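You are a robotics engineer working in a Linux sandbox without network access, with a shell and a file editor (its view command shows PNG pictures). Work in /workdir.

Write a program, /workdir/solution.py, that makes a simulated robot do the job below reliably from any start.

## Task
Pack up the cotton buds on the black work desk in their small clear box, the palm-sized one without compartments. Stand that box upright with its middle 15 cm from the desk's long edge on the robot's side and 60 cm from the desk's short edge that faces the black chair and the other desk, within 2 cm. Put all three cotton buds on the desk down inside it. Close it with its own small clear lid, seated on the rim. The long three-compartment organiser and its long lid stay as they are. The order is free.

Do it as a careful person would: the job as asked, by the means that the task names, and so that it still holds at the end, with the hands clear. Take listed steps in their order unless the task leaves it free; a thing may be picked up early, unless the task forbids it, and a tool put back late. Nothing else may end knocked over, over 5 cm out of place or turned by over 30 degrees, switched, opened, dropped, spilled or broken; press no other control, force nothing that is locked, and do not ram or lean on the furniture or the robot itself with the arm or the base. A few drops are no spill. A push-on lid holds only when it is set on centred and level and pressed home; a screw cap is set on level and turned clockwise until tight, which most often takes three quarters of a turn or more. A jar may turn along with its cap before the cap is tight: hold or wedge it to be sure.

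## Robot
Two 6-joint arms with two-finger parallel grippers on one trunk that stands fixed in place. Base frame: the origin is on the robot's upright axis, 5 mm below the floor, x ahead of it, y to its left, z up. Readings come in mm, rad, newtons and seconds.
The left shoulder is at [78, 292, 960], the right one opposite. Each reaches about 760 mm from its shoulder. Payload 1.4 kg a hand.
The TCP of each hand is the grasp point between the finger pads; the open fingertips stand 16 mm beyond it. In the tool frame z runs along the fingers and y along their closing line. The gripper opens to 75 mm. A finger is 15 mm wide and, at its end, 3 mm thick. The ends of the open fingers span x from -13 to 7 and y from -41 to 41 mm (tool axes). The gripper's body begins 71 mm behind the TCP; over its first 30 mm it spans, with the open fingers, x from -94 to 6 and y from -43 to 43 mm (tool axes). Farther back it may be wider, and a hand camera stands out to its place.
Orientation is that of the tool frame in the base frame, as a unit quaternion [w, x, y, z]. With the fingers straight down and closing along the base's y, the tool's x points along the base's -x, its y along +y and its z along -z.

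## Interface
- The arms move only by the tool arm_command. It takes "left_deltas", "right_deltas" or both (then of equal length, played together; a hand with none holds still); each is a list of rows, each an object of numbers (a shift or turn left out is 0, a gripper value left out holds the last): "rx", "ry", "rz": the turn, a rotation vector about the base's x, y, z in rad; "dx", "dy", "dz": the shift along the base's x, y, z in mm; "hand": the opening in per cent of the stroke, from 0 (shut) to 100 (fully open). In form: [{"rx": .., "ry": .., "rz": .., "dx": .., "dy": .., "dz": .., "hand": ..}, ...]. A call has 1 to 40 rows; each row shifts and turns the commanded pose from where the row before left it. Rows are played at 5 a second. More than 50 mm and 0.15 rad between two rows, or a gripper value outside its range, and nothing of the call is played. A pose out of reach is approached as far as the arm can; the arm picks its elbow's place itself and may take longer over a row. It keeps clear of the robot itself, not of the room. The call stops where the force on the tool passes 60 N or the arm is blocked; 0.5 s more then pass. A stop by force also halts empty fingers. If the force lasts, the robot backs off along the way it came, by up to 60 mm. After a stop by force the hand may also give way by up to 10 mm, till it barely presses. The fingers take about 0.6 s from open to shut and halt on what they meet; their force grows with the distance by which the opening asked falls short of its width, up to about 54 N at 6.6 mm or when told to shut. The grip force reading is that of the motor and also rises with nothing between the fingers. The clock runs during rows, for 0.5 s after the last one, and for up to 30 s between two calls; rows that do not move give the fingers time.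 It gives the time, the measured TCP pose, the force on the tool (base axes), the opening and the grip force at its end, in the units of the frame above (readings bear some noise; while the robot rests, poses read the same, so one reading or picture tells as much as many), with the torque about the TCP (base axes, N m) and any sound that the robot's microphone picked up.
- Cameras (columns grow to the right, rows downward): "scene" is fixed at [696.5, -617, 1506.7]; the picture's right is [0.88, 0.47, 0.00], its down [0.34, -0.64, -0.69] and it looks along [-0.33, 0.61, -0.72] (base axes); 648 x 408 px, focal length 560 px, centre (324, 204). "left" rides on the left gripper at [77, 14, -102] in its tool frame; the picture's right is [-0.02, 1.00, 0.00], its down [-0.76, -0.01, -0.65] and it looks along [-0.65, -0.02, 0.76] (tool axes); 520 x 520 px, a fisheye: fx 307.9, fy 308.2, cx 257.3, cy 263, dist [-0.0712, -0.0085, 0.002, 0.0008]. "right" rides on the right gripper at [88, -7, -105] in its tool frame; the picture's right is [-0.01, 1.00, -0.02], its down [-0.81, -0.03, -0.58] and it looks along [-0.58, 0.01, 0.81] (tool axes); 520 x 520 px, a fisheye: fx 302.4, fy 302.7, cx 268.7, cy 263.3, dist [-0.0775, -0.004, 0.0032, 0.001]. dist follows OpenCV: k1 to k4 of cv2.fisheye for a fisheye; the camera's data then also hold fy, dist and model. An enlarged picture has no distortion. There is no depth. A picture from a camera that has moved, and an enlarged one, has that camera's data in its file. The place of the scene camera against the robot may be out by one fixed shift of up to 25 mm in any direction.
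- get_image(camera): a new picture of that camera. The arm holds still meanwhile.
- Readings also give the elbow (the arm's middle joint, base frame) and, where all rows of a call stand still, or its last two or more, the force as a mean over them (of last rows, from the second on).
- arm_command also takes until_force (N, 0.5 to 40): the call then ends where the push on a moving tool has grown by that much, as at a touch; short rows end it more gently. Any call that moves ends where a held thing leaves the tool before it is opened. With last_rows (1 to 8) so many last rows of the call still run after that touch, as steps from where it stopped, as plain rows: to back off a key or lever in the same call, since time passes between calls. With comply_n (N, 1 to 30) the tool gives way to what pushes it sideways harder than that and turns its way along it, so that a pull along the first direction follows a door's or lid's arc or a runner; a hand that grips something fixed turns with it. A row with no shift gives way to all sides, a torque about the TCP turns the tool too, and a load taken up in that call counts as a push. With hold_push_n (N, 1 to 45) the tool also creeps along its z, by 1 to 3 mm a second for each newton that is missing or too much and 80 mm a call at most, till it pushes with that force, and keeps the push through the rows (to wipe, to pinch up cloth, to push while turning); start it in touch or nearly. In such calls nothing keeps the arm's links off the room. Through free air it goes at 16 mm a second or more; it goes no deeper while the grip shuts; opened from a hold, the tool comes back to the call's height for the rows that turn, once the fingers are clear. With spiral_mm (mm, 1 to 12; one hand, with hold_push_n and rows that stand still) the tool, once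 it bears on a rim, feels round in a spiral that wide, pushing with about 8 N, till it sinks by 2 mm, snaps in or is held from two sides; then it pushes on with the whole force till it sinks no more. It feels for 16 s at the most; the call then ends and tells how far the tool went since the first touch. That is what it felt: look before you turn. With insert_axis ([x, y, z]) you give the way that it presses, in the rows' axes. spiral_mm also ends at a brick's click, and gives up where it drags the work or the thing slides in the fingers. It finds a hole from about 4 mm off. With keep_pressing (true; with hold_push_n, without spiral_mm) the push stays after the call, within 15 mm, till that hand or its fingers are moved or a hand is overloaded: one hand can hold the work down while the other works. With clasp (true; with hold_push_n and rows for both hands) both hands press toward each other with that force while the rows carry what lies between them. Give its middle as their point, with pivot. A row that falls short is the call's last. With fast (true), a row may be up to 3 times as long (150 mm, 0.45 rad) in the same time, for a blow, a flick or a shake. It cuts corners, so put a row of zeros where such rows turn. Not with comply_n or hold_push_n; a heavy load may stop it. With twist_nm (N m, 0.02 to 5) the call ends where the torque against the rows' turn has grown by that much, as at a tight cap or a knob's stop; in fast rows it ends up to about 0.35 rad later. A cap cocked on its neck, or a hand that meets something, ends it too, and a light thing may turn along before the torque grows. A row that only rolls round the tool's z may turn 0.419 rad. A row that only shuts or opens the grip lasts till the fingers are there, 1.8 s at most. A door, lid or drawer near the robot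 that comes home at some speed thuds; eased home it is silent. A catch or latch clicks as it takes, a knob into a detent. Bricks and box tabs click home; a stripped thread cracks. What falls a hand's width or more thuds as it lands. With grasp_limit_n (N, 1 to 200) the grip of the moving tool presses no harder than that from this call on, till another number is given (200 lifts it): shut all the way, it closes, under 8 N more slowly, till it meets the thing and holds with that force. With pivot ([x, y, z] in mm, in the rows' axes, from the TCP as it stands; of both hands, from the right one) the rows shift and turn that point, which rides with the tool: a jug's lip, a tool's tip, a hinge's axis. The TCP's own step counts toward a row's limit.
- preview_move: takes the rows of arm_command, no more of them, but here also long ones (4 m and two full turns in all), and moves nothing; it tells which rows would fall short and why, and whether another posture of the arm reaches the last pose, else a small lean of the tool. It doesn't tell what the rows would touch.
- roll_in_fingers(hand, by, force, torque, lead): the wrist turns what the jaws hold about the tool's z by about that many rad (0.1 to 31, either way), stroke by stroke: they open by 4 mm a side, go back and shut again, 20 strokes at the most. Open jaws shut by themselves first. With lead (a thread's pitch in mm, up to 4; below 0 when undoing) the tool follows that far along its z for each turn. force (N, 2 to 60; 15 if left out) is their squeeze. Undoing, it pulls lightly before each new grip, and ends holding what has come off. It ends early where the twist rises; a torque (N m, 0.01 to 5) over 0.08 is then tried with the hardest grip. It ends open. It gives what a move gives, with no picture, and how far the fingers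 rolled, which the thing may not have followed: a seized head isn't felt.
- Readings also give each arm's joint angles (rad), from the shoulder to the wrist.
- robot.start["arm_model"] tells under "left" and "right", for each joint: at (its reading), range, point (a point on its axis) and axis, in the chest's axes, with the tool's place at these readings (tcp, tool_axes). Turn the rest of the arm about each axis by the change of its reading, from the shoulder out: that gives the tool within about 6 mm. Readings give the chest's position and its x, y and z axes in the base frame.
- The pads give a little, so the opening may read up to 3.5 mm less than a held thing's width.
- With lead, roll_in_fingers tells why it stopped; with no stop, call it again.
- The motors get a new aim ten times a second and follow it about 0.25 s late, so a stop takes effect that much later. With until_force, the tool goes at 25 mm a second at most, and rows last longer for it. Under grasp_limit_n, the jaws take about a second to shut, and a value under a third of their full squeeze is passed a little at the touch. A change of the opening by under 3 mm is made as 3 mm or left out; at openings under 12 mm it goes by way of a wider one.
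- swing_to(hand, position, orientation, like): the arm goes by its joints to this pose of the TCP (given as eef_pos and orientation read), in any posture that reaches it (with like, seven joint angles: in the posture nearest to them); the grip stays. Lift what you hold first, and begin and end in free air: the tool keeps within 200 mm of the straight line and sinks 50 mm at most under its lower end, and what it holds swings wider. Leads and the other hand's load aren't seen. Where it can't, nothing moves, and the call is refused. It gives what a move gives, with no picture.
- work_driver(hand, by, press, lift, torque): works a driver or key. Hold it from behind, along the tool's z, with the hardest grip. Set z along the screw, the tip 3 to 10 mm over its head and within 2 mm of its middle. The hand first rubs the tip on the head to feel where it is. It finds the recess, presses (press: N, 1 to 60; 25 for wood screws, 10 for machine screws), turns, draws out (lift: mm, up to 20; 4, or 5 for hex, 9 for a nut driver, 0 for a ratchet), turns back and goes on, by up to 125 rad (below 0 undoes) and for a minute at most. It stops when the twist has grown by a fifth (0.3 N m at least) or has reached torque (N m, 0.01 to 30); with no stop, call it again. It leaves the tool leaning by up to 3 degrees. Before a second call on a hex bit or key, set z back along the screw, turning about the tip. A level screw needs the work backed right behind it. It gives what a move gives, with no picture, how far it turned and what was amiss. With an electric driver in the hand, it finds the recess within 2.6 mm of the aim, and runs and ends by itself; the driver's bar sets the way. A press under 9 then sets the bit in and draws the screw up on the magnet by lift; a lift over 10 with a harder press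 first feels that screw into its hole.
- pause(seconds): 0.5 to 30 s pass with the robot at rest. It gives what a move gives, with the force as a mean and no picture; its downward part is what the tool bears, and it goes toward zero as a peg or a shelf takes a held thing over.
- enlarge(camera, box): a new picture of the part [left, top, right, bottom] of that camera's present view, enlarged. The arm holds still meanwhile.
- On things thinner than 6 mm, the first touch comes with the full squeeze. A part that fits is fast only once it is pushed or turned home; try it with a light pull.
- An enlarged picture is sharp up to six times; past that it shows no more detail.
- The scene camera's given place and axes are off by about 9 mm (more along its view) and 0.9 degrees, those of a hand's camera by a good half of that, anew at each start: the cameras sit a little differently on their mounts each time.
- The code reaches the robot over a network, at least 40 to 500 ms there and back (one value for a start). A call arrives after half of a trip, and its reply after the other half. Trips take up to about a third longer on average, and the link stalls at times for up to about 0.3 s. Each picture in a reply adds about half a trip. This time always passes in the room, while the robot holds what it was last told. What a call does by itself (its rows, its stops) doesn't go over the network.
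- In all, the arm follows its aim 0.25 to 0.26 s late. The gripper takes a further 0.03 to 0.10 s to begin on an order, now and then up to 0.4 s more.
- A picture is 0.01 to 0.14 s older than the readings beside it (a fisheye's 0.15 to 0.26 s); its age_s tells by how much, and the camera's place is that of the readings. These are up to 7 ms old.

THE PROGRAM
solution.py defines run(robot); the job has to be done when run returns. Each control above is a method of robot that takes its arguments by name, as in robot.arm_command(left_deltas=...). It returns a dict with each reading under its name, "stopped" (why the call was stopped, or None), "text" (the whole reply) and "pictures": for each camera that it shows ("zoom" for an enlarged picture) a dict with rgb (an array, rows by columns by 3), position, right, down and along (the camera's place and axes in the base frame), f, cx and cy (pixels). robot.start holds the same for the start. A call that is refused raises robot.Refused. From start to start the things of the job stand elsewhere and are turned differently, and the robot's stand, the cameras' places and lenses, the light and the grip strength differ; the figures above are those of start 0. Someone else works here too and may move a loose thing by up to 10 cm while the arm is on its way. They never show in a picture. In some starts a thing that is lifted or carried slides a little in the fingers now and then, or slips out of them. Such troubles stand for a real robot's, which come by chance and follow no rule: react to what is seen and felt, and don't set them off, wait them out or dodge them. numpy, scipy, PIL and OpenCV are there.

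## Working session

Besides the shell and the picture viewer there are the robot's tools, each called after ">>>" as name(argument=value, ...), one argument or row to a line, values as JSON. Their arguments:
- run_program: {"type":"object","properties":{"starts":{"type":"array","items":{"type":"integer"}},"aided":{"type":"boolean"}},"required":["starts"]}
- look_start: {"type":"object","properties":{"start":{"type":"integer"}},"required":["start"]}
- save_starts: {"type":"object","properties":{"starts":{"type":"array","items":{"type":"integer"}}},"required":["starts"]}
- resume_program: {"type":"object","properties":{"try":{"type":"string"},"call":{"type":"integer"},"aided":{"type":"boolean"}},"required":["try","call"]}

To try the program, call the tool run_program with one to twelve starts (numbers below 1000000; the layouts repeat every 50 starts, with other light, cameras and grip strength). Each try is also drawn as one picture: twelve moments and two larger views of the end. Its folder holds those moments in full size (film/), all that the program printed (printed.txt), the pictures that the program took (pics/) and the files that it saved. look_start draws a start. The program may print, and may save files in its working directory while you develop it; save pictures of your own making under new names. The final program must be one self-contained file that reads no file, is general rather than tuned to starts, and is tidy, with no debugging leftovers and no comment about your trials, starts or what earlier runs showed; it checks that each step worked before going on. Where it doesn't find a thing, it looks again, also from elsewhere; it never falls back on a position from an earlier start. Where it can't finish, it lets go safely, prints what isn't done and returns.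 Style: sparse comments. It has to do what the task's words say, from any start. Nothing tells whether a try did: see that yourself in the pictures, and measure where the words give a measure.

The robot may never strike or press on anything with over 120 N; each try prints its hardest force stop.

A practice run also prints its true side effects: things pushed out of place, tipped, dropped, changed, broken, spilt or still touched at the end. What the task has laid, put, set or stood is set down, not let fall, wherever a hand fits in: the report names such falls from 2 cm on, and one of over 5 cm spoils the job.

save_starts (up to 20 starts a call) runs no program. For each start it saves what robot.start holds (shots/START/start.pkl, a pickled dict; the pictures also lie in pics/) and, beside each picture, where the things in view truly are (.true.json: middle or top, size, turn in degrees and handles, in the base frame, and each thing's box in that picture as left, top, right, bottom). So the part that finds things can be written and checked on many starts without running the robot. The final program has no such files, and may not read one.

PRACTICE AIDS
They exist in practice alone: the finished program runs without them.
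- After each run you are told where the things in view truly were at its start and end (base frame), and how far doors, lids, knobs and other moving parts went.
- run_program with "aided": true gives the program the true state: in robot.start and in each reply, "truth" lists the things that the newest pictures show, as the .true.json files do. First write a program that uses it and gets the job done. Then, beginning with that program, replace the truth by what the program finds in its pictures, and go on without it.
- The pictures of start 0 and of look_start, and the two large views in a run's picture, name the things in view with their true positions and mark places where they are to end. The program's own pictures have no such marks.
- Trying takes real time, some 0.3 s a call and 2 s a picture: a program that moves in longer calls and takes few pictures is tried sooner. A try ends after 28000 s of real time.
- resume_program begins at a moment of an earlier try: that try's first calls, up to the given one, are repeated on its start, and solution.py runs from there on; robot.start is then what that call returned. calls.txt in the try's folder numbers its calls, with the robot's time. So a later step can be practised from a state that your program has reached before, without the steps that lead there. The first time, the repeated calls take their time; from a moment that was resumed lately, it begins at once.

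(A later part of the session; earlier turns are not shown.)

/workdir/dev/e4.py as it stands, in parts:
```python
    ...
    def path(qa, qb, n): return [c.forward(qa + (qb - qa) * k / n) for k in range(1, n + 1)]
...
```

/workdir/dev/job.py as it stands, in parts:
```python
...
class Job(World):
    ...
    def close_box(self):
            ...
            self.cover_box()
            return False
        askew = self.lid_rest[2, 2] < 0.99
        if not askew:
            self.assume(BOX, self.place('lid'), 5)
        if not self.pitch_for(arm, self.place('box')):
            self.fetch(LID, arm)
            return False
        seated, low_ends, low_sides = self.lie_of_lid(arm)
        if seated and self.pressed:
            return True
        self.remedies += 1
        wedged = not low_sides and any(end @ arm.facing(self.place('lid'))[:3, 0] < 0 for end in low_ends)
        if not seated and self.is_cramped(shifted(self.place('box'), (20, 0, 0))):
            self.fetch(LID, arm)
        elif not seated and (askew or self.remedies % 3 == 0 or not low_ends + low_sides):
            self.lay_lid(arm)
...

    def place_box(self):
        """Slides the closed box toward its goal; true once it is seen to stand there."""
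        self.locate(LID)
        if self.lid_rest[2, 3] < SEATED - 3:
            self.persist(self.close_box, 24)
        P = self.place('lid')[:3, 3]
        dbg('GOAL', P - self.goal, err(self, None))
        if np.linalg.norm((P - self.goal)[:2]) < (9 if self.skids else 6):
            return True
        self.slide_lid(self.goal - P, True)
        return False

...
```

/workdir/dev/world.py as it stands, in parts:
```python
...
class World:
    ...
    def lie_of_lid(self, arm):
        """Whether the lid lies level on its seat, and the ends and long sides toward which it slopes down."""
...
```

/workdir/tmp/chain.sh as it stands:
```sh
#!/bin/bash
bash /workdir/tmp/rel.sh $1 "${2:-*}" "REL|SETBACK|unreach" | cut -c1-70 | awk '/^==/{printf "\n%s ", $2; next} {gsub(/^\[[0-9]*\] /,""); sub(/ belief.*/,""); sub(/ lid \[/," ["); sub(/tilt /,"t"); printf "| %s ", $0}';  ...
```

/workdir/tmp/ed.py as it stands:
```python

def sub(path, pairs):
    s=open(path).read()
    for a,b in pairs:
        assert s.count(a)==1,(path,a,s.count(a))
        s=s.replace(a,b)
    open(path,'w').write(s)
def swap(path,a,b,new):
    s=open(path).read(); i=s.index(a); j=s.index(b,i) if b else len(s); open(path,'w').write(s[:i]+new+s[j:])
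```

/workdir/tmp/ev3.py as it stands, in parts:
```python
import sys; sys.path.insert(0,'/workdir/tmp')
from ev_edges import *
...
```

>>> run_program(
  starts=[527,601,607,608,616,629,636,643,648,657,664,690],
  aided=true,
)

```text
start 527: the program ran to its end; ended at 777 s after 321 calls; force stops 0; side effects: none; picture: runs/122_start527/film.png
truly, at the start (base frame, mm): cotton bud box middle [520.0, -187.0, 769.0], turned 11.0 degrees; work desk top [729.0, 129.0, 760.0], turned -84.0 degrees; cotton bud middle [464.0, 349.0, 762.0], turned 126.0 degrees; cotton bud middle [386.0, 57.0, 762.0], turned 88.0 degrees; cotton bud middle [676.0, 253.0, 762.0], turned 48.0 degrees; cotton bud box lid middle [582.0, -16.0, 764.0], turned -17.0 degrees
truly, at the end (base frame, mm): cotton bud box middle [535.0, 89.0, 769.0], turned 0.0 degrees; work desk top [729.0, 129.0, 760.0], turned -84.0 degrees; cotton bud middle [531.0, 65.0, 766.0], turned -180.0 degrees; cotton bud middle [531.0, 91.0, 766.0], turned 0.0 degrees; cotton bud middle [531.0, 79.0, 766.0], turned 0.0 degrees; cotton bud box lid middle [536.0, 89.0, 779.0], turned 0.0 degrees; sixty second key middle [641.0, 577.0, 849.0], slid to -0.0 (shut 0.0, open 2.0); thirty second key middle [632.0, 660.0, 849.0], slid to -0.0 (shut 0.0, open 2.0); practice tile middle [663.0, 465.0, 764.0], turned -9.0 degrees
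truly, parts that move: sixty second key slides from 0 (shut) to 2 (open) mm: -0 at the start, -0 to -0 on the way, -0 at the end; thirty second key slides from 0 (shut) to 2 (open) mm: -0 at the start, -0 to -0 on the way, -0 at the end
VERDICT goal [14. -8.] buds 3 lid [ 1.  0. 10.] 0 setbacks 3 sets 1 presses 1

start 601: the program ran to its end; ended at 558 s after 237 calls; force stops 0; side effects: none; picture: runs/122_start601/film.png
truly, at the start (base frame, mm): cotton bud box middle [401.0, -124.0, 768.0], turned -3.0 degrees; work desk top [652.0, 47.0, 758.0], turned -91.0 degrees; cotton bud middle [428.0, 196.0, 760.0], turned -139.0 degrees; cotton bud middle [357.0, -3.0, 760.0], turned 64.0 degrees; cotton bud middle [586.0, 70.0, 760.0], turned 91.0 degrees; cotton bud box lid middle [582.0, -150.0, 763.0], turned 29.0 degrees; practice tile middle [559.0, 397.0, 763.0], turned -18.0 degrees
truly, at the end (base frame, mm): cotton bud box middle [439.0, 39.0, 768.0], turned -6.0 degrees; work desk top [652.0, 47.0, 758.0], turned -91.0 degrees; cotton bud middle [434.0, 16.0, 764.0], turned 174.0 degrees; cotton bud middle [435.0, 45.0, 764.0], turned -6.0 degrees; cotton bud middle [435.0, 34.0, 764.0], turned 176.0 degrees; cotton bud box lid middle [439.0, 39.0, 778.0], turned -6.0 degrees; practice tile middle [559.0, 397.0, 763.0], turned -18.0 degrees; sixty second key middle [616.0, 502.0, 848.0], slid to -0.0 (shut 0.0, open 2.0); thirty second key middle [617.0, 586.0, 848.0], slid to -0.0 (shut 0.0, open 2.0); nail lamp middle [651.0, 544.0, 803.0], turned -91.0 degrees
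truly, parts that move: sixty second key slides from 0 (shut) to 2 (open) mm: -0 at the start, -0 to -0 on the way, -0 at the end; thirty second key slides from 0 (shut) to 2 (open) mm: -0 at the start, -0 to -0 on the way, -0 at the end
VERDICT goal [-3. -2.] buds 3 lid [ 0.  0. 10.] 0 setbacks 0 sets 1 presses 1

start 607: the program ran to its end; ended at 578 s after 243 calls; force stops 0; side effects: none; picture: runs/122_start607/film.png
truly, at the start (base frame, mm): cotton bud box middle [370.0, -222.0, 759.0], turned -8.0 degrees; work desk top [670.0, -20.0, 749.0], turned -93.0 degrees; cotton bud middle [486.0, 151.0, 751.0], turned 148.0 degrees; cotton bud middle [394.0, -155.0, 751.0], turned 0.0 degrees; cotton bud middle [455.0, 208.0, 751.0], turned -4.0 degrees; cotton bud box lid middle [519.0, -185.0, 753.0], turned -82.0 degrees; practice tile middle [616.0, 272.0, 754.0], turned -16.0 degrees; nail sticker sheet middle [661.0, -385.0, 750.0], its own corners [[636.0, -430.0, 749.0], [697.0, -421.0, 749.0], [686.0, -340.0, 749.0], [624.0, -348.0, 749.0]], 100% lying open
truly, at the end (base frame, mm): cotton bud box middle [463.0, -19.0, 759.0], turned -6.0 degrees; work desk top [670.0, -20.0, 749.0], turned -93.0 degrees; cotton bud middle [459.0, -21.0, 755.0], turned 173.0 degrees; cotton bud middle [459.0, -13.0, 755.0], turned -6.0 degrees; cotton bud middle [459.0, -35.0, 755.0], turned -7.0 degrees; cotton bud box lid middle [464.0, -19.0, 769.0], turned 174.0 degrees; sixty second key middle [653.0, 436.0, 839.0], slid to -0.0 (shut 0.0, open 2.0); thirty second key middle [657.0, 520.0, 839.0], slid to -0.0 (shut 0.0, open 2.0); practice tile middle [616.0, 272.0, 754.0], turned -16.0 degrees; nail lamp middle [689.0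, 476.0, 794.0], turned -93.0 degrees
truly, parts that move: sixty second key slides from 0 (shut) to 2 (open) mm: -0 at the start, -0 to -0 on the way, -0 at the end; thirty second key slides from 0 (shut) to 2 (open) mm: -0 at the start, -0 to -0 on the way, -0 at the end
VERDICT goal [ 3. -0.] buds 3 lid [ 1.  0. 10.] 0 setbacks 0 sets 1 presses 1

start 608: the program ran to its end; ended at 757 s after 318 calls; force stops 0; side effects: none; picture: runs/122_start608/film.png
truly, at the start (base frame, mm): cotton bud box middle [441.0, -249.0, 758.0], turned 0.0 degrees; work desk top [706.0, 50.0, 748.0], turned -89.0 degrees; cotton bud middle [407.0, 234.0, 750.0], turned -3.0 degrees; cotton bud middle [435.0, -169.0, 750.0], turned -131.0 degrees; cotton bud middle [684.0, 153.0, 750.0], turned -81.0 degrees; cotton bud box lid middle [670.0, -28.0, 753.0], turned -104.0 degrees
truly, at the end (base frame, mm): cotton bud box middle [500.0, 31.0, 758.0], turned -7.0 degrees; work desk top [706.0, 50.0, 748.0], turned -89.0 degrees; cotton bud middle [493.0, 7.0, 754.0], turned -7.0 degrees; cotton bud middle [497.0, 32.0, 754.0], turned 173.0 degrees; cotton bud middle [494.0, 20.0, 754.0], turned -8.0 degrees; cotton bud box lid middle [500.0, 31.0, 768.0], turned 173.0 degrees; sixty second key middle [662.0, 504.0, 838.0], slid to -0.0 (shut 0.0, open 2.0); thirty second key middle [661.0, 588.0, 838.0], slid to -0.0 (shut 0.0, open 2.0)
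truly, parts that move: sixty second key slides from 0 (shut) to 2 (open) mm: -0 at the start, -0 to -0 on the way, -0 at the end; thirty second key slides from 0 (shut) to 2 (open) mm: -0 at the start, -0 to -0 on the way, -0 at the end
VERDICT goal [ 4. -5.] buds 3 lid [ 0.  0. 10.] 0 setbacks 0 sets 1 presses 1

start 616: the program ran to its end; ended at 1473 s after 614 calls; force stops 0; side effects: none; picture: runs/122_start616/film.png
truly, at the start (base frame, mm): cotton bud box middle [462.0, -169.0, 769.0], turned -1.0 degrees; work desk top [697.0, 145.0, 759.0], turned -86.0 degrees; cotton bud middle [403.0, 328.0, 761.0], turned 38.0 degrees; cotton bud middle [376.0, 91.0, 761.0], turned -75.0 degrees; cotton bud middle [608.0, 137.0, 761.0], turned 154.0 degrees; cotton bud box lid middle [524.0, -73.0, 764.0], turned 94.0 degrees; practice tile middle [612.0, 443.0, 764.0], turned -18.0 degrees
truly, at the end (base frame, mm): cotton bud box middle [490.0, 118.0, 769.0], turned -35.0 degrees; work desk top [697.0, 145.0, 759.0], turned -86.0 degrees; cotton bud middle [487.0, 104.0, 765.0], turned -35.0 degrees; cotton bud middle [481.0, 96.0, 765.0], turned -35.0 degrees; cotton bud middle [484.0, 100.0, 765.0], turned 145.0 degrees; cotton bud box lid middle [490.0, 118.0, 779.0], turned -35.0 degrees; sixty second key middle [625.0, 595.0, 849.0], slid to -0.0 (shut 0.0, open 2.0); practice tile middle [612.0, 443.0, 764.0], turned -18.0 degrees
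truly, parts that move: sixty second key slides from 0 (shut) to 2 (open) mm: -0 at the start, -0 to -0 on the way, -0 at the end; thirty second key slides from 0 (shut) to 2 (open) mm: -0 at the start, -0 to -0 on the way, -0 at the end
VERDICT goal [ 2. -2.] buds 3 lid [ 0.  0. 10.] 0 setbacks 7 sets 6 presses 4

start 629: the program ran to its end; ended at 676 s after 238 calls; force stops 0; side effects: none; picture: runs/122_start629/film.png
truly, at the start (base frame, mm): cotton bud box middle [389.0, -180.0, 755.0], turned 7.0 degrees; work desk top [660.0, 112.0, 745.0], turned -84.0 degrees; cotton bud middle [433.0, 275.0, 747.0], turned -111.0 degrees; cotton bud middle [331.0, 59.0, 747.0], turned -34.0 degrees; cotton bud middle [598.0, 291.0, 747.0], turned 172.0 degrees; cotton bud box lid middle [572.0, -117.0, 750.0], turned 170.0 degrees; practice tile middle [527.0, 425.0, 750.0], turned -10.0 degrees
truly, at the end (base frame, mm): cotton bud box middle [453.0, 84.0, 755.0], turned 1.0 degrees; work desk top [660.0, 112.0, 745.0], turned -84.0 degrees; cotton bud middle [449.0, 68.0, 751.0], turned -179.0 degrees; cotton bud middle [448.0, 105.0, 751.0], turned 2.0 degrees; cotton bud middle [448.0, 78.0, 751.0], turned -180.0 degrees; cotton bud box lid middle [453.0, 84.0, 765.0], turned -179.0 degrees; practice tile middle [527.0, 425.0, 750.0], turned -10.0 degrees; sixty second key middle [572.0, 560.0, 835.0], slid to -0.0 (shut 0.0, open 2.0); thirty second key middle [563.0, 643.0, 835.0], slid to -0.0 (shut 0.0, open 2.0); nail lamp middle [602.0, 605.0, 790.0], turned -84.0 degrees
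truly, parts that move: sixty second key slides from 0 (shut) to 2 (open) mm: -0 at the start, -0 to -0 on the way, -0 at the end; thirty second key slides from 0 (shut) to 2 (open) mm: -0 at the start, -0 to -0 on the way, -0 at the end
VERDICT goal [1. 4.] buds 3 lid [ 0.  0. 10.] 0 setbacks 0 sets 1 presses 1

start 636: the program ran to its end; ended at 599 s after 237 calls; force stops 0; side effects: none; picture: runs/122_start636/film.png
truly, at the start (base frame, mm): cotton bud box middle [368.0, -95.0, 766.0], turned -8.0 degrees; work desk top [662.0, 47.0, 756.0], turned -94.0 degrees; cotton bud middle [485.0, 156.0, 758.0], turned -126.0 degrees; cotton bud middle [333.0, 41.0, 758.0], turned 9.0 degrees; cotton bud middle [545.0, 305.0, 758.0], turned -27.0 degrees; cotton bud box lid middle [470.0, -206.0, 761.0], turned -101.0 degrees; practice tile middle [646.0, 360.0, 761.0], turned -28.0 degrees
truly, at the end (base frame, mm): cotton bud box middle [456.0, 57.0, 766.0], turned -8.0 degrees; work desk top [662.0, 47.0, 756.0], turned -94.0 degrees; cotton bud middle [449.0, 33.0, 762.0], turned 172.0 degrees; cotton bud middle [452.0, 61.0, 762.0], turned -9.0 degrees; cotton bud middle [450.0, 49.0, 762.0], turned -5.0 degrees; cotton bud box lid middle [456.0, 57.0, 776.0], turned 171.0 degrees; practice tile middle [646.0, 360.0, 761.0], turned -28.0 degrees
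truly, parts that move: thirty second key slides from 0 (shut) to 2 (open) mm: -0 at the start, -0 to -0 on the way, -0 at the end; sixty second key slides from 0 (shut) to 2 (open) mm: -0 at the start, -0 to -0 on the way, -0 at the end
VERDICT goal [4. 5.] buds 3 lid [ 0.  0. 10.] 0 setbacks 1 sets 1 presses 1

start 643: the program ran to its end; ended at 554 s after 229 calls; force stops 0; side effects: none; picture: runs/122_start643/film.png
truly, at the start (base frame, mm): cotton bud box middle [366.0, -83.0, 769.0], turned 4.0 degrees; work desk top [644.0, 117.0, 759.0], turned -85.0 degrees; cotton bud middle [346.0, 139.0, 761.0], turned 6.0 degrees; cotton bud middle [469.0, -18.0, 761.0], turned 153.0 degrees; cotton bud middle [484.0, 318.0, 761.0], turned -109.0 degrees; cotton bud box lid middle [577.0, 101.0, 764.0], turned 21.0 degrees
truly, at the end (base frame, mm): cotton bud box middle [438.0, 87.0, 769.0], turned 7.0 degrees; work desk top [644.0, 117.0, 759.0], turned -85.0 degrees; cotton bud middle [432.0, 108.0, 765.0], turned 7.0 degrees; cotton bud middle [433.0, 91.0, 765.0], turned -173.0 degrees; cotton bud middle [435.0, 79.0, 765.0], turned -173.0 degrees; cotton bud box lid middle [438.0, 87.0, 779.0], turned 7.0 degrees; sixty second key middle [568.0, 567.0, 849.0], slid to -0.0 (shut 0.0, open 2.0); practice tile middle [544.0, 453.0, 764.0], turned 9.0 degrees; thirty second key middle [561.0, 650.0, 849.0], slid to -0.0 (shut 0.0, open 2.0); nail lamp middle [598.0, 611.0, 804.0], turned -85.0 degrees
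truly, parts that move: sixty second key slides from 0 (shut) to 2 (open) mm: -0 at the start, -0 to -0 on the way, -0 at the end; thirty second key slides from 0 (shut) to 2 (open) mm: -0 at the start, -0 to -0 on the way, -0 at the end
VERDICT goal [ 2. -2.] buds 3 lid [ 0.  0. 10.] 0 setbacks 0 sets 1 presses 1

start 648: the program ran to its end; ended at 641 s after 252 calls; force stops 0; side effects: none; picture: runs/122_start648/film.png
truly, at the start (base frame, mm): cotton bud box middle [429.0, -247.0, 763.0], turned -8.0 degrees; work desk top [684.0, 41.0, 754.0], turned -94.0 degrees; cotton bud middle [487.0, 139.0, 756.0], turned -154.0 degrees; cotton bud middle [356.0, 12.0, 756.0], turned -96.0 degrees; cotton bud middle [607.0, 296.0, 756.0], turned 76.0 degrees; cotton bud box lid middle [648.0, -29.0, 758.0], turned 1.0 degrees
truly, at the end (base frame, mm): cotton bud box middle [478.0, 41.0, 763.0], turned -6.0 degrees; work desk top [684.0, 41.0, 754.0], turned -94.0 degrees; cotton bud middle [472.0, 26.0, 760.0], turned 173.0 degrees; cotton bud middle [476.0, 49.0, 760.0], turned 175.0 degrees; cotton bud middle [475.0, 39.0, 760.0], turned 174.0 degrees; cotton bud box lid middle [478.0, 41.0, 773.0], turned -6.0 degrees; sixty second key middle [675.0, 497.0, 843.0], slid to -0.0 (shut 0.0, open 2.0); thirty second key middle [681.0, 581.0, 843.0], slid to -0.0 (shut 0.0, open 2.0)
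truly, parts that move: sixty second key slides from 0 (shut) to 2 (open) mm: -0 at the start, -0 to -0 on the way, -0 at the end; thirty second key slides from 0 (shut) to 2 (open) mm: -0 at the start, -0 to -0 on the way, -0 at the end
VERDICT goal [ 4. -5.] buds 3 lid [ 0.  0. 10.] 0 setbacks 0 sets 1 presses 1

start 657: the program ran to its end; ended at 554 s after 230 calls; force stops 0; side effects: none; picture: runs/122_start657/film.png
truly, at the start (base frame, mm): cotton bud box middle [370.0, -222.0, 759.0], turned -8.0 degrees; work desk top [670.0, -20.0, 749.0], turned -93.0 degrees; cotton bud middle [486.0, 151.0, 751.0], turned 148.0 degrees; cotton bud middle [394.0, -155.0, 751.0], turned 0.0 degrees; cotton bud middle [455.0, 208.0, 751.0], turned -4.0 degrees; cotton bud box lid middle [519.0, -185.0, 753.0], turned -82.0 degrees; practice tile middle [616.0, 272.0, 754.0], turned -16.0 degrees; nail sticker sheet middle [661.0, -385.0, 750.0], its own corners [[636.0, -430.0, 749.0], [697.0, -421.0, 749.0], [686.0, -340.0, 749.0], [624.0, -348.0, 749.0]], 100% lying open; silver stud pouch middle [748.0, -176.0, 752.0]
truly, at the end (base frame, mm): cotton bud box middle [464.0, -22.0, 759.0], turned -5.0 degrees; work desk top [670.0, -20.0, 749.0], turned -93.0 degrees; cotton bud middle [459.0, -25.0, 755.0], turned 174.0 degrees; cotton bud middle [460.0, -10.0, 755.0], turned -5.0 degrees; cotton bud middle [459.0, -34.0, 755.0], turned -5.0 degrees; cotton bud box lid middle [464.0, -22.0, 768.0], turned 175.0 degrees; sixty second key middle [653.0, 436.0, 839.0], slid to -0.0 (shut 0.0, open 2.0); thirty second key middle [657.0, 520.0, 839.0], slid to -0.0 (shut 0.0, open 2.0); practice tile middle [616.0, 272.0, 754.0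], turned -16.0 degrees; nail lamp middle [689.0, 476.0, 794.0], turned -93.0 degrees
truly, parts that move: sixty second key slides from 0 (shut) to 2 (open) mm: -0 at the start, -0 to -0 on the way, -0 at the end; thirty second key slides from 0 (shut) to 2 (open) mm: -0 at the start, -0 to -0 on the way, -0 at the end
VERDICT goal [ 4. -3.] buds 3 lid [0. 0. 9.] 0 setbacks 0 sets 1 presses 1

start 664: the program ran to its end; ended at 760 s after 282 calls; force stops 0; side effects: none; picture: runs/122_start664/film.png
truly, at the start (base frame, mm): cotton bud box middle [402.0, -243.0, 768.0], turned 0.0 degrees; work desk top [736.0, 21.0, 758.0], turned -95.0 degrees; cotton bud middle [602.0, 231.0, 760.0], turned 131.0 degrees; cotton bud middle [432.0, -44.0, 760.0], turned 15.0 degrees; cotton bud middle [568.0, 172.0, 760.0], turned -10.0 degrees; cotton bud box lid middle [676.0, -178.0, 762.0], turned -117.0 degrees
truly, at the end (base frame, mm): cotton bud box middle [534.0, 28.0, 768.0], turned -19.0 degrees; work desk top [736.0, 21.0, 758.0], turned -95.0 degrees; cotton bud middle [527.0, 20.0, 764.0], turned 163.0 degrees; cotton bud middle [532.0, 30.0, 764.0], turned -20.0 degrees; cotton bud middle [524.0, 11.0, 764.0], turned -24.0 degrees; cotton bud box lid middle [534.0, 28.0, 777.0], turned 161.0 degrees
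VERDICT goal [ 8. -1.] buds 3 lid [0. 0. 9.] 0 setbacks 0 sets 1 presses 1

start 690: the program ran to its end; ended at 622 s after 247 calls; force stops 0; side effects: none; picture: runs/122_start690/film.png
truly, at the start (base frame, mm): cotton bud box middle [391.0, -207.0, 768.0], turned 6.0 degrees; work desk top [691.0, 69.0, 758.0], turned -86.0 degrees; cotton bud middle [418.0, 220.0, 760.0], turned -11.0 degrees; cotton bud middle [433.0, -34.0, 760.0], turned 28.0 degrees; cotton bud middle [558.0, 74.0, 760.0], turned -55.0 degrees; cotton bud box lid middle [645.0, -30.0, 762.0], turned -30.0 degrees; practice tile middle [560.0, 387.0, 763.0], turned 27.0 degrees
truly, at the end (base frame, mm): cotton bud box middle [484.0, 48.0, 768.0], turned -1.0 degrees; work desk top [691.0, 69.0, 758.0], turned -86.0 degrees; cotton bud middle [483.0, 30.0, 764.0], turned 0.0 degrees; cotton bud middle [483.0, 53.0, 764.0], turned 0.0 degrees; cotton bud middle [481.0, 43.0, 764.0], turned -2.0 degrees; cotton bud box lid middle [484.0, 48.0, 777.0], turned -1.0 degrees; practice tile middle [560.0, 387.0, 763.0], turned 27.0 degrees; sixty second key middle [623.0, 520.0, 848.0], slid to -0.0 (shut 0.0, open 2.0); thirty second key middle [618.0, 604.0, 848.0], slid to -0.0 (shut 0.0, open 2.0); nail lamp middle [654.0, 564.0, 803.0], turned -86.0 degrees
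truly, parts that move: sixty second key slides from 0 (shut) to 2 (open) mm: -0 at the start, -0 to -0 on the way, -0 at the end; thirty second key slides from 0 (shut) to 2 (open) mm: -0 at the start, -0 to -0 on the way, -0 at the end
VERDICT goal [2. 4.] buds 3 lid [0. 0. 9.] 0 setbacks 0 sets 1 presses 1
```

```bash
cd /workdir; grep -E "edge|GOAL|SETBACK|DRAG" runs/122_start527/dbg.txt | sed 's/  */ /g' | cut -c1-120; echo; for r in runs/122_*; do echo -n "${r##*start} "; grep GOAL $r/dbg.txt | tail -1| sed 's/  */ /g'; done; echo; grep -E "REL|SETBACK| ON |LIE|DRAG|HELD|TIP " runs/122_start616/dbg.txt | sed 's/  */ /g; s/\.0\b//g; s/belief.*//' | cut -c1-110 | head -60
```

```text
[33] edge 0 True 1.58 goal err [-5.92 12.85]
[33] edge 1 True 0.07 goal err [-4.47 -0.2 ]
[35] edge 1 True 1.99 goal err [ 5.44 -5.2 ]
[37] edge 0 True 0.66 goal err [ 4.43 -5.39]
[144] SETBACK the bud is not in the fingers
[157] DRAG left 0.5 1.4 [692.72 244.04] [637.83 293.67]
[168] SETBACK a bud lay out of reach
[207] SETBACK the box was moved
[233] DRAG left 0.5 1.4 [601.03 -15.08] [564.6 -25.9]
[299] GOAL [ -6.53 -184.87 14.38] [ 7.06 -6.17]
[299] DRAG left 0.4 1.4 [521.73 -93.93] [528.26 90.94]
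[309] GOAL [-6.98 2.93 14.71] [ 7.06 -6.17]
[309] DRAG left 0.1 1.4 [521.28 93.87] [528.26 90.94]
[319] GOAL [ 2.78 -3.24 15.15] [ 7.06 -6.17]

527 [319] GOAL [ 2.78 -3.24 15.15] [ 7.06 -6.17]
601 [235] GOAL [-1.11 1.96 14.52] [-4.14 -3.35]
607 [241] GOAL [ 4.76 2.19 15.86] [-0.38 -0.4 ]
608 [316] GOAL [ 4.72 -3.03 15.88] [-2.48 -2.51]
616 [612] GOAL [ 3.83 1.97 14.82] [-8.79 -4.47]
629 [236] GOAL [ 3.33 3.25 14.89] [-2.93 2.02]
636 [235] GOAL [ 3.26 -0.36 14.89] [-0.15 6.2 ]
643 [227] GOAL [ 2.17 -0.36 14.78] [-0.93 -0.38]
648 [250] GOAL [ 4.89 -1.97 15.29] [-0.47 0.67]
657 [228] GOAL [ 4.87 -0.88 15.44] [-0.29 1.48]
664 [280] GOAL [ 5.79 0.35 15.36] [-1.67 2.77]
690 [245] GOAL [ 2.69 3.17 15.26] [-2.57 2.92]

[124] SETBACK the bud is not in the fingers
[212] HELD 0.63 [ 0.55 -0.8 -3.04 -0. -1.3 0.42]
[214] ON [-3.36 -2.76 19.83 0.17 -0.11 -0. ] [-1.5 0. 1.5]
[217] REL FREE box [435, -208] 4 lid [-4. -5. 15.] 0 tilt 6 [14. 35.] 
[223] REL NUDGE box [431, -175] 4 lid [-8. 2. 15.] 10 tilt 0 [20. 29.] 
[231] LIE 0.99 19.52 [-0.38 0.35 57. ]
[239] HELD 0.6 [ 0.34 -0.55 0.37 0.17 0.23 -0.15]
[241] ON [-3.38 -3.22 23.67 0.15 -0.07 -0.24] [-0.5 0.2 3.9]
[244] REL FREE box [431, -173] 4 lid [-5. -4. 14.] -1 tilt 6 [14. 35.] 
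[249] REL NUDGE box [426, -144] 8 lid [-13. 16. 13.] 11 tilt 7 [13. 34.] 
[257] LIE 12.33 17.59 [-4.74 5.19 56.56]
[262] REL NUDGE box [432, -162] 14 lid [-13. -4. 12.] 0 tilt 4 [14. 30.] 
[270] LIE 8.77 16.18 [-4.68 -0.2 56.81]
[277] SETBACK the box was moved
[290] LIE 9.01 15.99 [-4.77 -0.13 56.8 ]
[298] HELD 0.68 [ 0.79 -0.11 1.27 0.52 0.85 0.09]
[300] ON [-2.87 -2.57 20.55 0.17 0.05 0.06] [0.2 0.8 3.4]
[303] REL FREE box [432, -157] 18 lid [-12. -4. 12.] 1 tilt 4 [14. 30.] 
[308] REL NUDGE box [424, -125] 17 lid [-13. -4. 12.] 0 tilt 4 [14. 30.] 
[316] LIE 8.27 15.99 [-4.33 -0.17 56.83]
[323] SETBACK the box was moved
[338] LIE 8.1 16.06 [-4.29 -0.32 56.84]
[343] REL NUDGE box [462, -114] 16 lid [-12. -4. 12.] 0 tilt 4 [14. 30.] 
[351] REL PRESSED box [462, -115] 16 lid [-12. -3. 12.] -1 tilt 4 [14. 30.] 
[359] LIE 8.48 16.37 [-4.66 -0.63 56.81]
[367] SETBACK the box was moved
[380] LIE 8.46 16.39 [-4.65 -0.6 56.81]
[388] HELD 0.67 [ 0.83 -0.18 0.5 0.26 0.77 -0.32]
[390] ON [-2.53 -2.98 20.44 0.11 -0.23 0.21] [-1.2 1.2 2.5]
[393] REL FREE box [449, -119] 18 lid [-12. -4. 12.] 0 tilt 4 [14. 30.] 
[398] REL NUDGE box [438, -84] 15 lid [-12. -3. 12.] -1 tilt 4 [14. 30.] 
[406] LIE 7.71 16.44 [-4.3 -0.66 56.83]
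[414] SETBACK the box was moved
[427] LIE 7.59 16.68 [-4.23 -0.68 56.84]
[436] HELD 0.67 [ 0.78 -0.98 0.31 0.04 0.45 0.25]
[438] ON [-1.88 -2.66 20.28 0.44 -0.52 0.04] [2.3 2.1 1.8]
[441] REL FREE box [441, -90] 18 lid [-12. -4. 12.] -1 tilt 4 [14. 30.] 
[446] REL NUDGE box [430, -55] 16 lid [-12. -4. 12.] 0 tilt 4 [14. 30.] 
[454] LIE 7.64 16.61 [-4.29 -0.93 56.83]
[462] SETBACK the box was moved
[482] HELD 0.66 [-0.03 -0.43 -0.11 0.04 1.32 0. ]
[484] ON [-2.95 -3.88 19.2 0.22 -0.44 -0.13] [0.5 1.4 2.4]
[487] REL FREE box [440, -59] 17 lid [-13. -4. 12.] -1 tilt 4 [14. 30.] 
[492] REL NUDGE box [428, -24] 12 lid [-13. -3. 12.] 0 tilt 4 [14. 30.] 
[500] LIE 7.78 17 [-4.5 -0.55 56.81]
[505] REL NUDGE box [466, -15] 11 lid [-13. -3. 12.] 0 tilt 4 [14. 30.] 
[512] REL PRESSED box [465, -16] 12 lid [-13. -2. 12.] -1 tilt 4 [14. 30.] 
[520] LIE 7.88 16.95 [-4.63 -0.55 56.81]
[525] REL NUDGE box [507, -7] 10 lid [-12. -2. 12.] 0 tilt 4 [14. 30.] 
[535] REL PRESSED box [507, -7] 10 lid [-12. -2. 12.] 0 tilt 4 [14. 30.] 
[543] LIE 7.95 17.76 [-4.54 -0.48 56.81]
[551] SETBACK the box was moved
[564] LIE 7.36 17.5 [-4.29 -0.64 56.83]
[569] TIP [-71.71 -79.99 2.5 0. 0. -0.8 ]
[572] REL TIPPED box [464, -117] -37 lid [ 6. -5. 16.] 1 tilt 71 [ 15. 107.] 
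[574] REL PUSHED 0.6 0.2 -1.5 box [464, -117] -37 lid [ 6. -5. 16.] 0 tilt 71 [ 14. 107.] 
[576] REL PUSHED 0.8 0 -2.9 box [463, -117] -37 lid [ 7. -5. 14.] 0 tilt 71 [ 12. 105.] 
[578] REL PUSHED -0.5 -2.3 -10.9 box [458, -116] -36 lid [ 9. -6. 4.] -3 tilt 72 [ 2. 96.] 
[582] REL FREED box [425, -91] -35 lid [ 0. 0. 11.] -1 tilt 1 [15. 26.] 
[589] REL PRESSED box [424, -91] -35 lid [ 0. 0. 10.] -1 tilt 0 [15. 24.] 
```

```bash
cd /workdir && grep -H VERDICT runs/*/printed.txt | sed -E 's/runs\/(.*)\/printed.*goal \[(.*)\] buds.*/\1 \2/' | python3 -c "
import sys,numpy as np
L=[l.split() for l in sys.stdin]; E=np.array([l[1:3] for l in L],float); N=np.array([l[0] for l in L]); k=np.linalg.norm(E,axis=1)<25; E,N=E[k],N[k]
print(len(E),E.mean(0),E.std(0)); o=np.argsort(-np.linalg.norm(E,axis=1))[:8]; print([(str(n),e.tolist()) for n,e in zip(N[o],E[o])])"
python3 - <<'E'
import sys; sys.path.insert(0,'/workdir/tmp')
from ed import sub
src=open('/workdir/dev/job.py').read()
a=src.index('        seated, low_ends, low_sides = self.lie_of_lid(arm)'); b=src.index('    def place_box')
print(src[a:b])
E
```

```text
108 [ 1.27777778 -0.69444444] [3.0907069  4.79478562]
[('068_start217', [2.0, -24.0]), ('122_start527', [14.0, -8.0]), ('056_start51', [-3.0, 11.0]), ('050_start18', [1.0, -10.0]), ('074_start352', [0.0, 10.0]), ('062_start152', [0.0, 9.0]), ('058_start111', [8.0, -3.0]), ('058_start51', [-3.0, -8.0])]
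        seated, low_ends, low_sides = self.lie_of_lid(arm)
        if seated and self.pressed:
            return True
        self.remedies += 1
        wedged = not low_sides and any(end @ arm.facing(self.place('lid'))[:3, 0] < 0 for end in low_ends)
        if not seated and self.is_cramped(shifted(self.place('box'), (20, 0, 0))):
            self.fetch(LID, arm)
        elif not seated and (askew or self.remedies % 3 == 0 or not low_ends + low_sides):
            self.lay_lid(arm)
        elif low_ends and low_sides:
            self.nudge_lid(*(low_sides if self.remedies % 3 == 1 else low_ends))
        else:
            if wedged and self.remedies > 3 and self.remedies % 3 == 1:
                self.free_lid(arm)
            elif not seated:
                self.nudge_lid(*low_ends, *low_sides)
            self.press_lid(self.locate(LID, arm))
        return False
```

```bash
cd /workdir && grep -E "\] see|misfit|moved|TAKE|BRING|SETBACK" runs/122_start527/dbg.txt | sed 's/  */ /g; s/\[ /[/g; s/\([0-9]\.[0-9]\)[0-9]/\1/g' | awk '/\] see/{printf "\n%s %s %s %s", $1,$3,$4,$5; next} {sub(/^\[[0-9]*\]/,""); printf "%s", $0}' | awk -F'[][]' '$2>38' | cut -c1-110 | head -60
```

```text
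[39] scene box 0.8 misfit 1.4 err [2.7 -5.3 0.4 -0.8 ]
[42] right lid 0.7 misfit 0.9 err [2.1 -4.3 0.5 0.1]
[44] right box 0.7 misfit 0.7 err [3.2 -5.2 0.4 -0.8]
[47] scene box 0.8 misfit 0.3 err [3.1 -5.1 0.4 -0.8]
[78] right box 0.7 misfit 2.2 err [4.0 -5. -0.6 -0.7 ]
[85] right box 0.6 misfit 1.4 err [4.1 -5.1 -0.7 -0.6]
[88] right box 0.6 misfit 0.6 err [4.1 -5.1 -0.8 -0.6] BRING right left [524.1 -192.1 ] [453.7 44.8]
[90] right box 0.7 misfit 1.9 err [4.2 -5.2 -1.5 -0.6 ] TAKE box right 0.3 59.8 [-2.1 -1. 18.5] [2.5 0.4 4.6]
[102] left box 0.9 misfit 1.4 err [-0.6 -5.2 -1.2 -0.3 ]
[104] left box 0.8 misfit 0.5 err [-0.8 -4.9 -1.2 -0.1]
[107] left box 0.9 misfit 1.4 err [-1.0 -4.7 -0.7 0.7]
[109] left box 0.9 misfit 1.3 err [-0.8 -3.4 -0.8 0.3]
[111] left box 0.8 misfit 0.7 err [-1.5 -3.2 -0.7 0.1 ]
[113] left box 0.9 misfit 0.6 err [-1.4 -3.2 -0.7 0.0]
[124] left box 0.8 misfit 1.1 err [-1.8 -2.6 -0.9 0.1]
[132] left box 0.9 misfit 3.7 err [-4.1 0.6 -0.9 0.1] SETBACK the bud is not in the fingers
[151] left box 0.9 misfit 2.0 err [-3.9 -0.0 -0.9 0.1] SETBACK a bud lay out of reach
[170] left box 0.9 misfit 1.4 err [-3.9 -0.3 -0.9 0.1]
[187] left box 0.7 misfit 2.1 err [-3.5 -0.7 -1.0 0.1]
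[194] left box 0.9 misfit 1.4 err [-5.2 -0.9 -1.0 0.1]
[198] right lid 0.7 misfit 2.4 err [5.5 -2.9 -0.7 0.1]
[201] left box 0.9 misfit 0.9 err [-5.1 -1.0 -0.7 0.1 ]
[204] left box 0.9 misfit 1.3 err [-4.9 -1.2 -0.6 0.0] BRING right right [446.0 44.7] [472.7 -135.1]
[207] right box NOT SETBACK the box was moved
[209] right lid 0.7 misfit 0.8 err [5.6 -3.0 -0.6 0.1]
[212] left box 0.9 misfit 0.6 err [-4.9 -1.2 -0.6 0.0]
[215] left box 0.9 misfit 0.6 err [-4.8 -1.2 -0.6 0.0] BRING right right [446.1 44.7] [472.7 -135.1]
[218] right box NOT TAKE box right 0.3 59.8 [-1.6 0.7 17.6] [-0.5 0.2 3.9]
[228] right box 0.6 misfit 0.6 err [4.3 -2.9 -0.6 -0.1]
[230] right lid 0.7 misfit 1.1 err [5.8 -2.7 -0.5 0.1]
[232] right box 0.7 misfit 1.5 err [5.1 -2.6 -0.7 -0.0]
[245] right lid 0.6 misfit 2.4 err [6.9 -3.4 -0.7 -0.3]
[247] right box 0.7 misfit 0.9 err [6.4 -3.2 -0.7 -0.0]
[250] right lid 0.6 misfit 0.9 err [7.0 -3.8 -0.7 -0.3] TAKE lid right 0.3 66.7 [-3.1 1.3 17.6] [-3.8 -1.4 2.9
[257] right box 0.8 misfit 1.1 err [6.1 -3.5 -0.8 0. ]
[271] right lid 0.6 moved 1.1 misfit 1.1 err [7.6 -2.3 0.6 -0.5]
[273] right lid 0.6 moved 1.1 misfit 1.1 err [7.2 -1.9 0.1 -0.5]
[275] right lid 0.6 moved 1.1 misfit 1.1 err [6.3 -1.9 0.4 -0.3]
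[277] right lid 0.6 moved 1.1 misfit 1.1 err [5.3 -4.7 1.9 -0.7]
[284] right lid 0.5 moved 1.1 misfit 1.1 err [7.0 -3.8 -1.1 -1.0]
[291] right lid 0.5 moved 1.1 misfit 1.1 err [5.6 -3.0 -2. -0.7]
[293] right lid 0.5 moved 1.1 misfit 1.1 err [6.4 -3.3 -2.0 -0.7 ]
[295] right lid 0.6 moved 1.1 misfit 1.1 err [6.5 -2.8 -1.9 -0.3]
[297] right lid 0.6 moved 1.1 misfit 1.1 err [6.5 -3.7 -1.8 -0.4]
[299] right lid 0.5 moved 1.1 misfit 1.1 err [5.7 -3.9 -1.4 -0.8]
[309] left lid 0.8 moved 1.1 misfit 1.1 err [2.2 186.8 -1.1 -0.4]
[319] left lid 0.7 moved 1.1 misfit 1.1 err [12.0 180.7 -0.6 -0.4]
```

```bash
cd /workdir; ls; ls dev; wc -l dev/*.py solution.py; ls runs | tail -15
```

```text
__pycache__
args.txt
build.sh
dev
pics
resume.txt
runs
shots
solution.py
start0
tmp
arm.py
base.py
ds.py
e10.py
e11.py
e12.py
e13.py
e14.py
e15.py
e16.py
e17.py
e18.py
e19.py
e2.py
e20.py
e21.py
e22.py
e23.py
e24.py
e25.py
e26.py
e27.py
e28.py
e29.py
e3.py
e30.py
e31.py
e32.py
e33.py
e34.py
e34post.py
e34pre.py
e35.py
e36.py
e37.py
e38.py
e39.py
e4.py
e40.py
e5.py
e6.py
e7.py
e8.py
e9.py
final.py
geo.py
job.py
job104.py
job113.py
job38.py
job47.py
job53.py
job55.py
job58.py
job65.py
job67.py
job72.py
job76.py
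old.py
rec.py
stop.py
tidy113.py
tidy61.py
tidy76.py
vis.py
vis67.py
world.py
world67.py
x.py
   370 dev/arm.py
    72 dev/base.py
    19 dev/ds.py
    44 dev/e10.py
    64 dev/e11.py
    14 dev/e12.py
    10 dev/e13.py
    54 dev/e14.py
    13 dev/e15.py
    20 dev/e16.py
    30 dev/e17.py
    28 dev/e18.py
    29 dev/e19.py
    29 dev/e2.py
    17 dev/e20.py
    26 dev/e21.py
    48 dev/e22.py
    28 dev/e23.py
     5 dev/e24.py
    16 dev/e25.py
    25 dev/e26.py
    22 dev/e27.py
     5 dev/e28.py
    30 dev/e29.py
    32 dev/e3.py
    15 dev/e30.py
    31 dev/e31.py
     6 dev/e32.py
    13 dev/e33.py
    19 dev/e34.py
     5 dev/e34post.py
     1 dev/e34pre.py
    11 dev/e35.py
    35 dev/e36.py
    32 dev/e37.py
     5 dev/e38.py
    24 dev/e39.py
    30 dev/e4.py
     6 dev/e40.py
    57 dev/e5.py
    44 dev/e6.py
    17 dev/e7.py
    47 dev/e8.py
    31 dev/e9.py
    18 dev/final.py
    49 dev/geo.py
   522 dev/job.py
   516 dev/job104.py
   522 dev/job113.py
   418 dev/job38.py
   429 dev/job47.py
   476 dev/job53.py
   451 dev/job55.py
   466 dev/job58.py
   477 dev/job65.py
   485 dev/job67.py
   502 dev/job72.py
   518 dev/job76.py
     1 dev/old.py
    44 dev/rec.py
    13 dev/stop.py
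  1593 dev/tidy113.py
  1489 dev/tidy61.py
  1589 dev/tidy76.py
   426 dev/vis.py
   406 dev/vis67.py
   283 dev/world.py
   260 dev/world67.py
    41 dev/x.py
  1731 solution.py
 15204 total
115_start534
115_start535
116_start527
122_start527
122_start601
122_start607
122_start608
122_start616
122_start629
122_start636
122_start643
122_start648
122_start657
122_start664
122_start690
```

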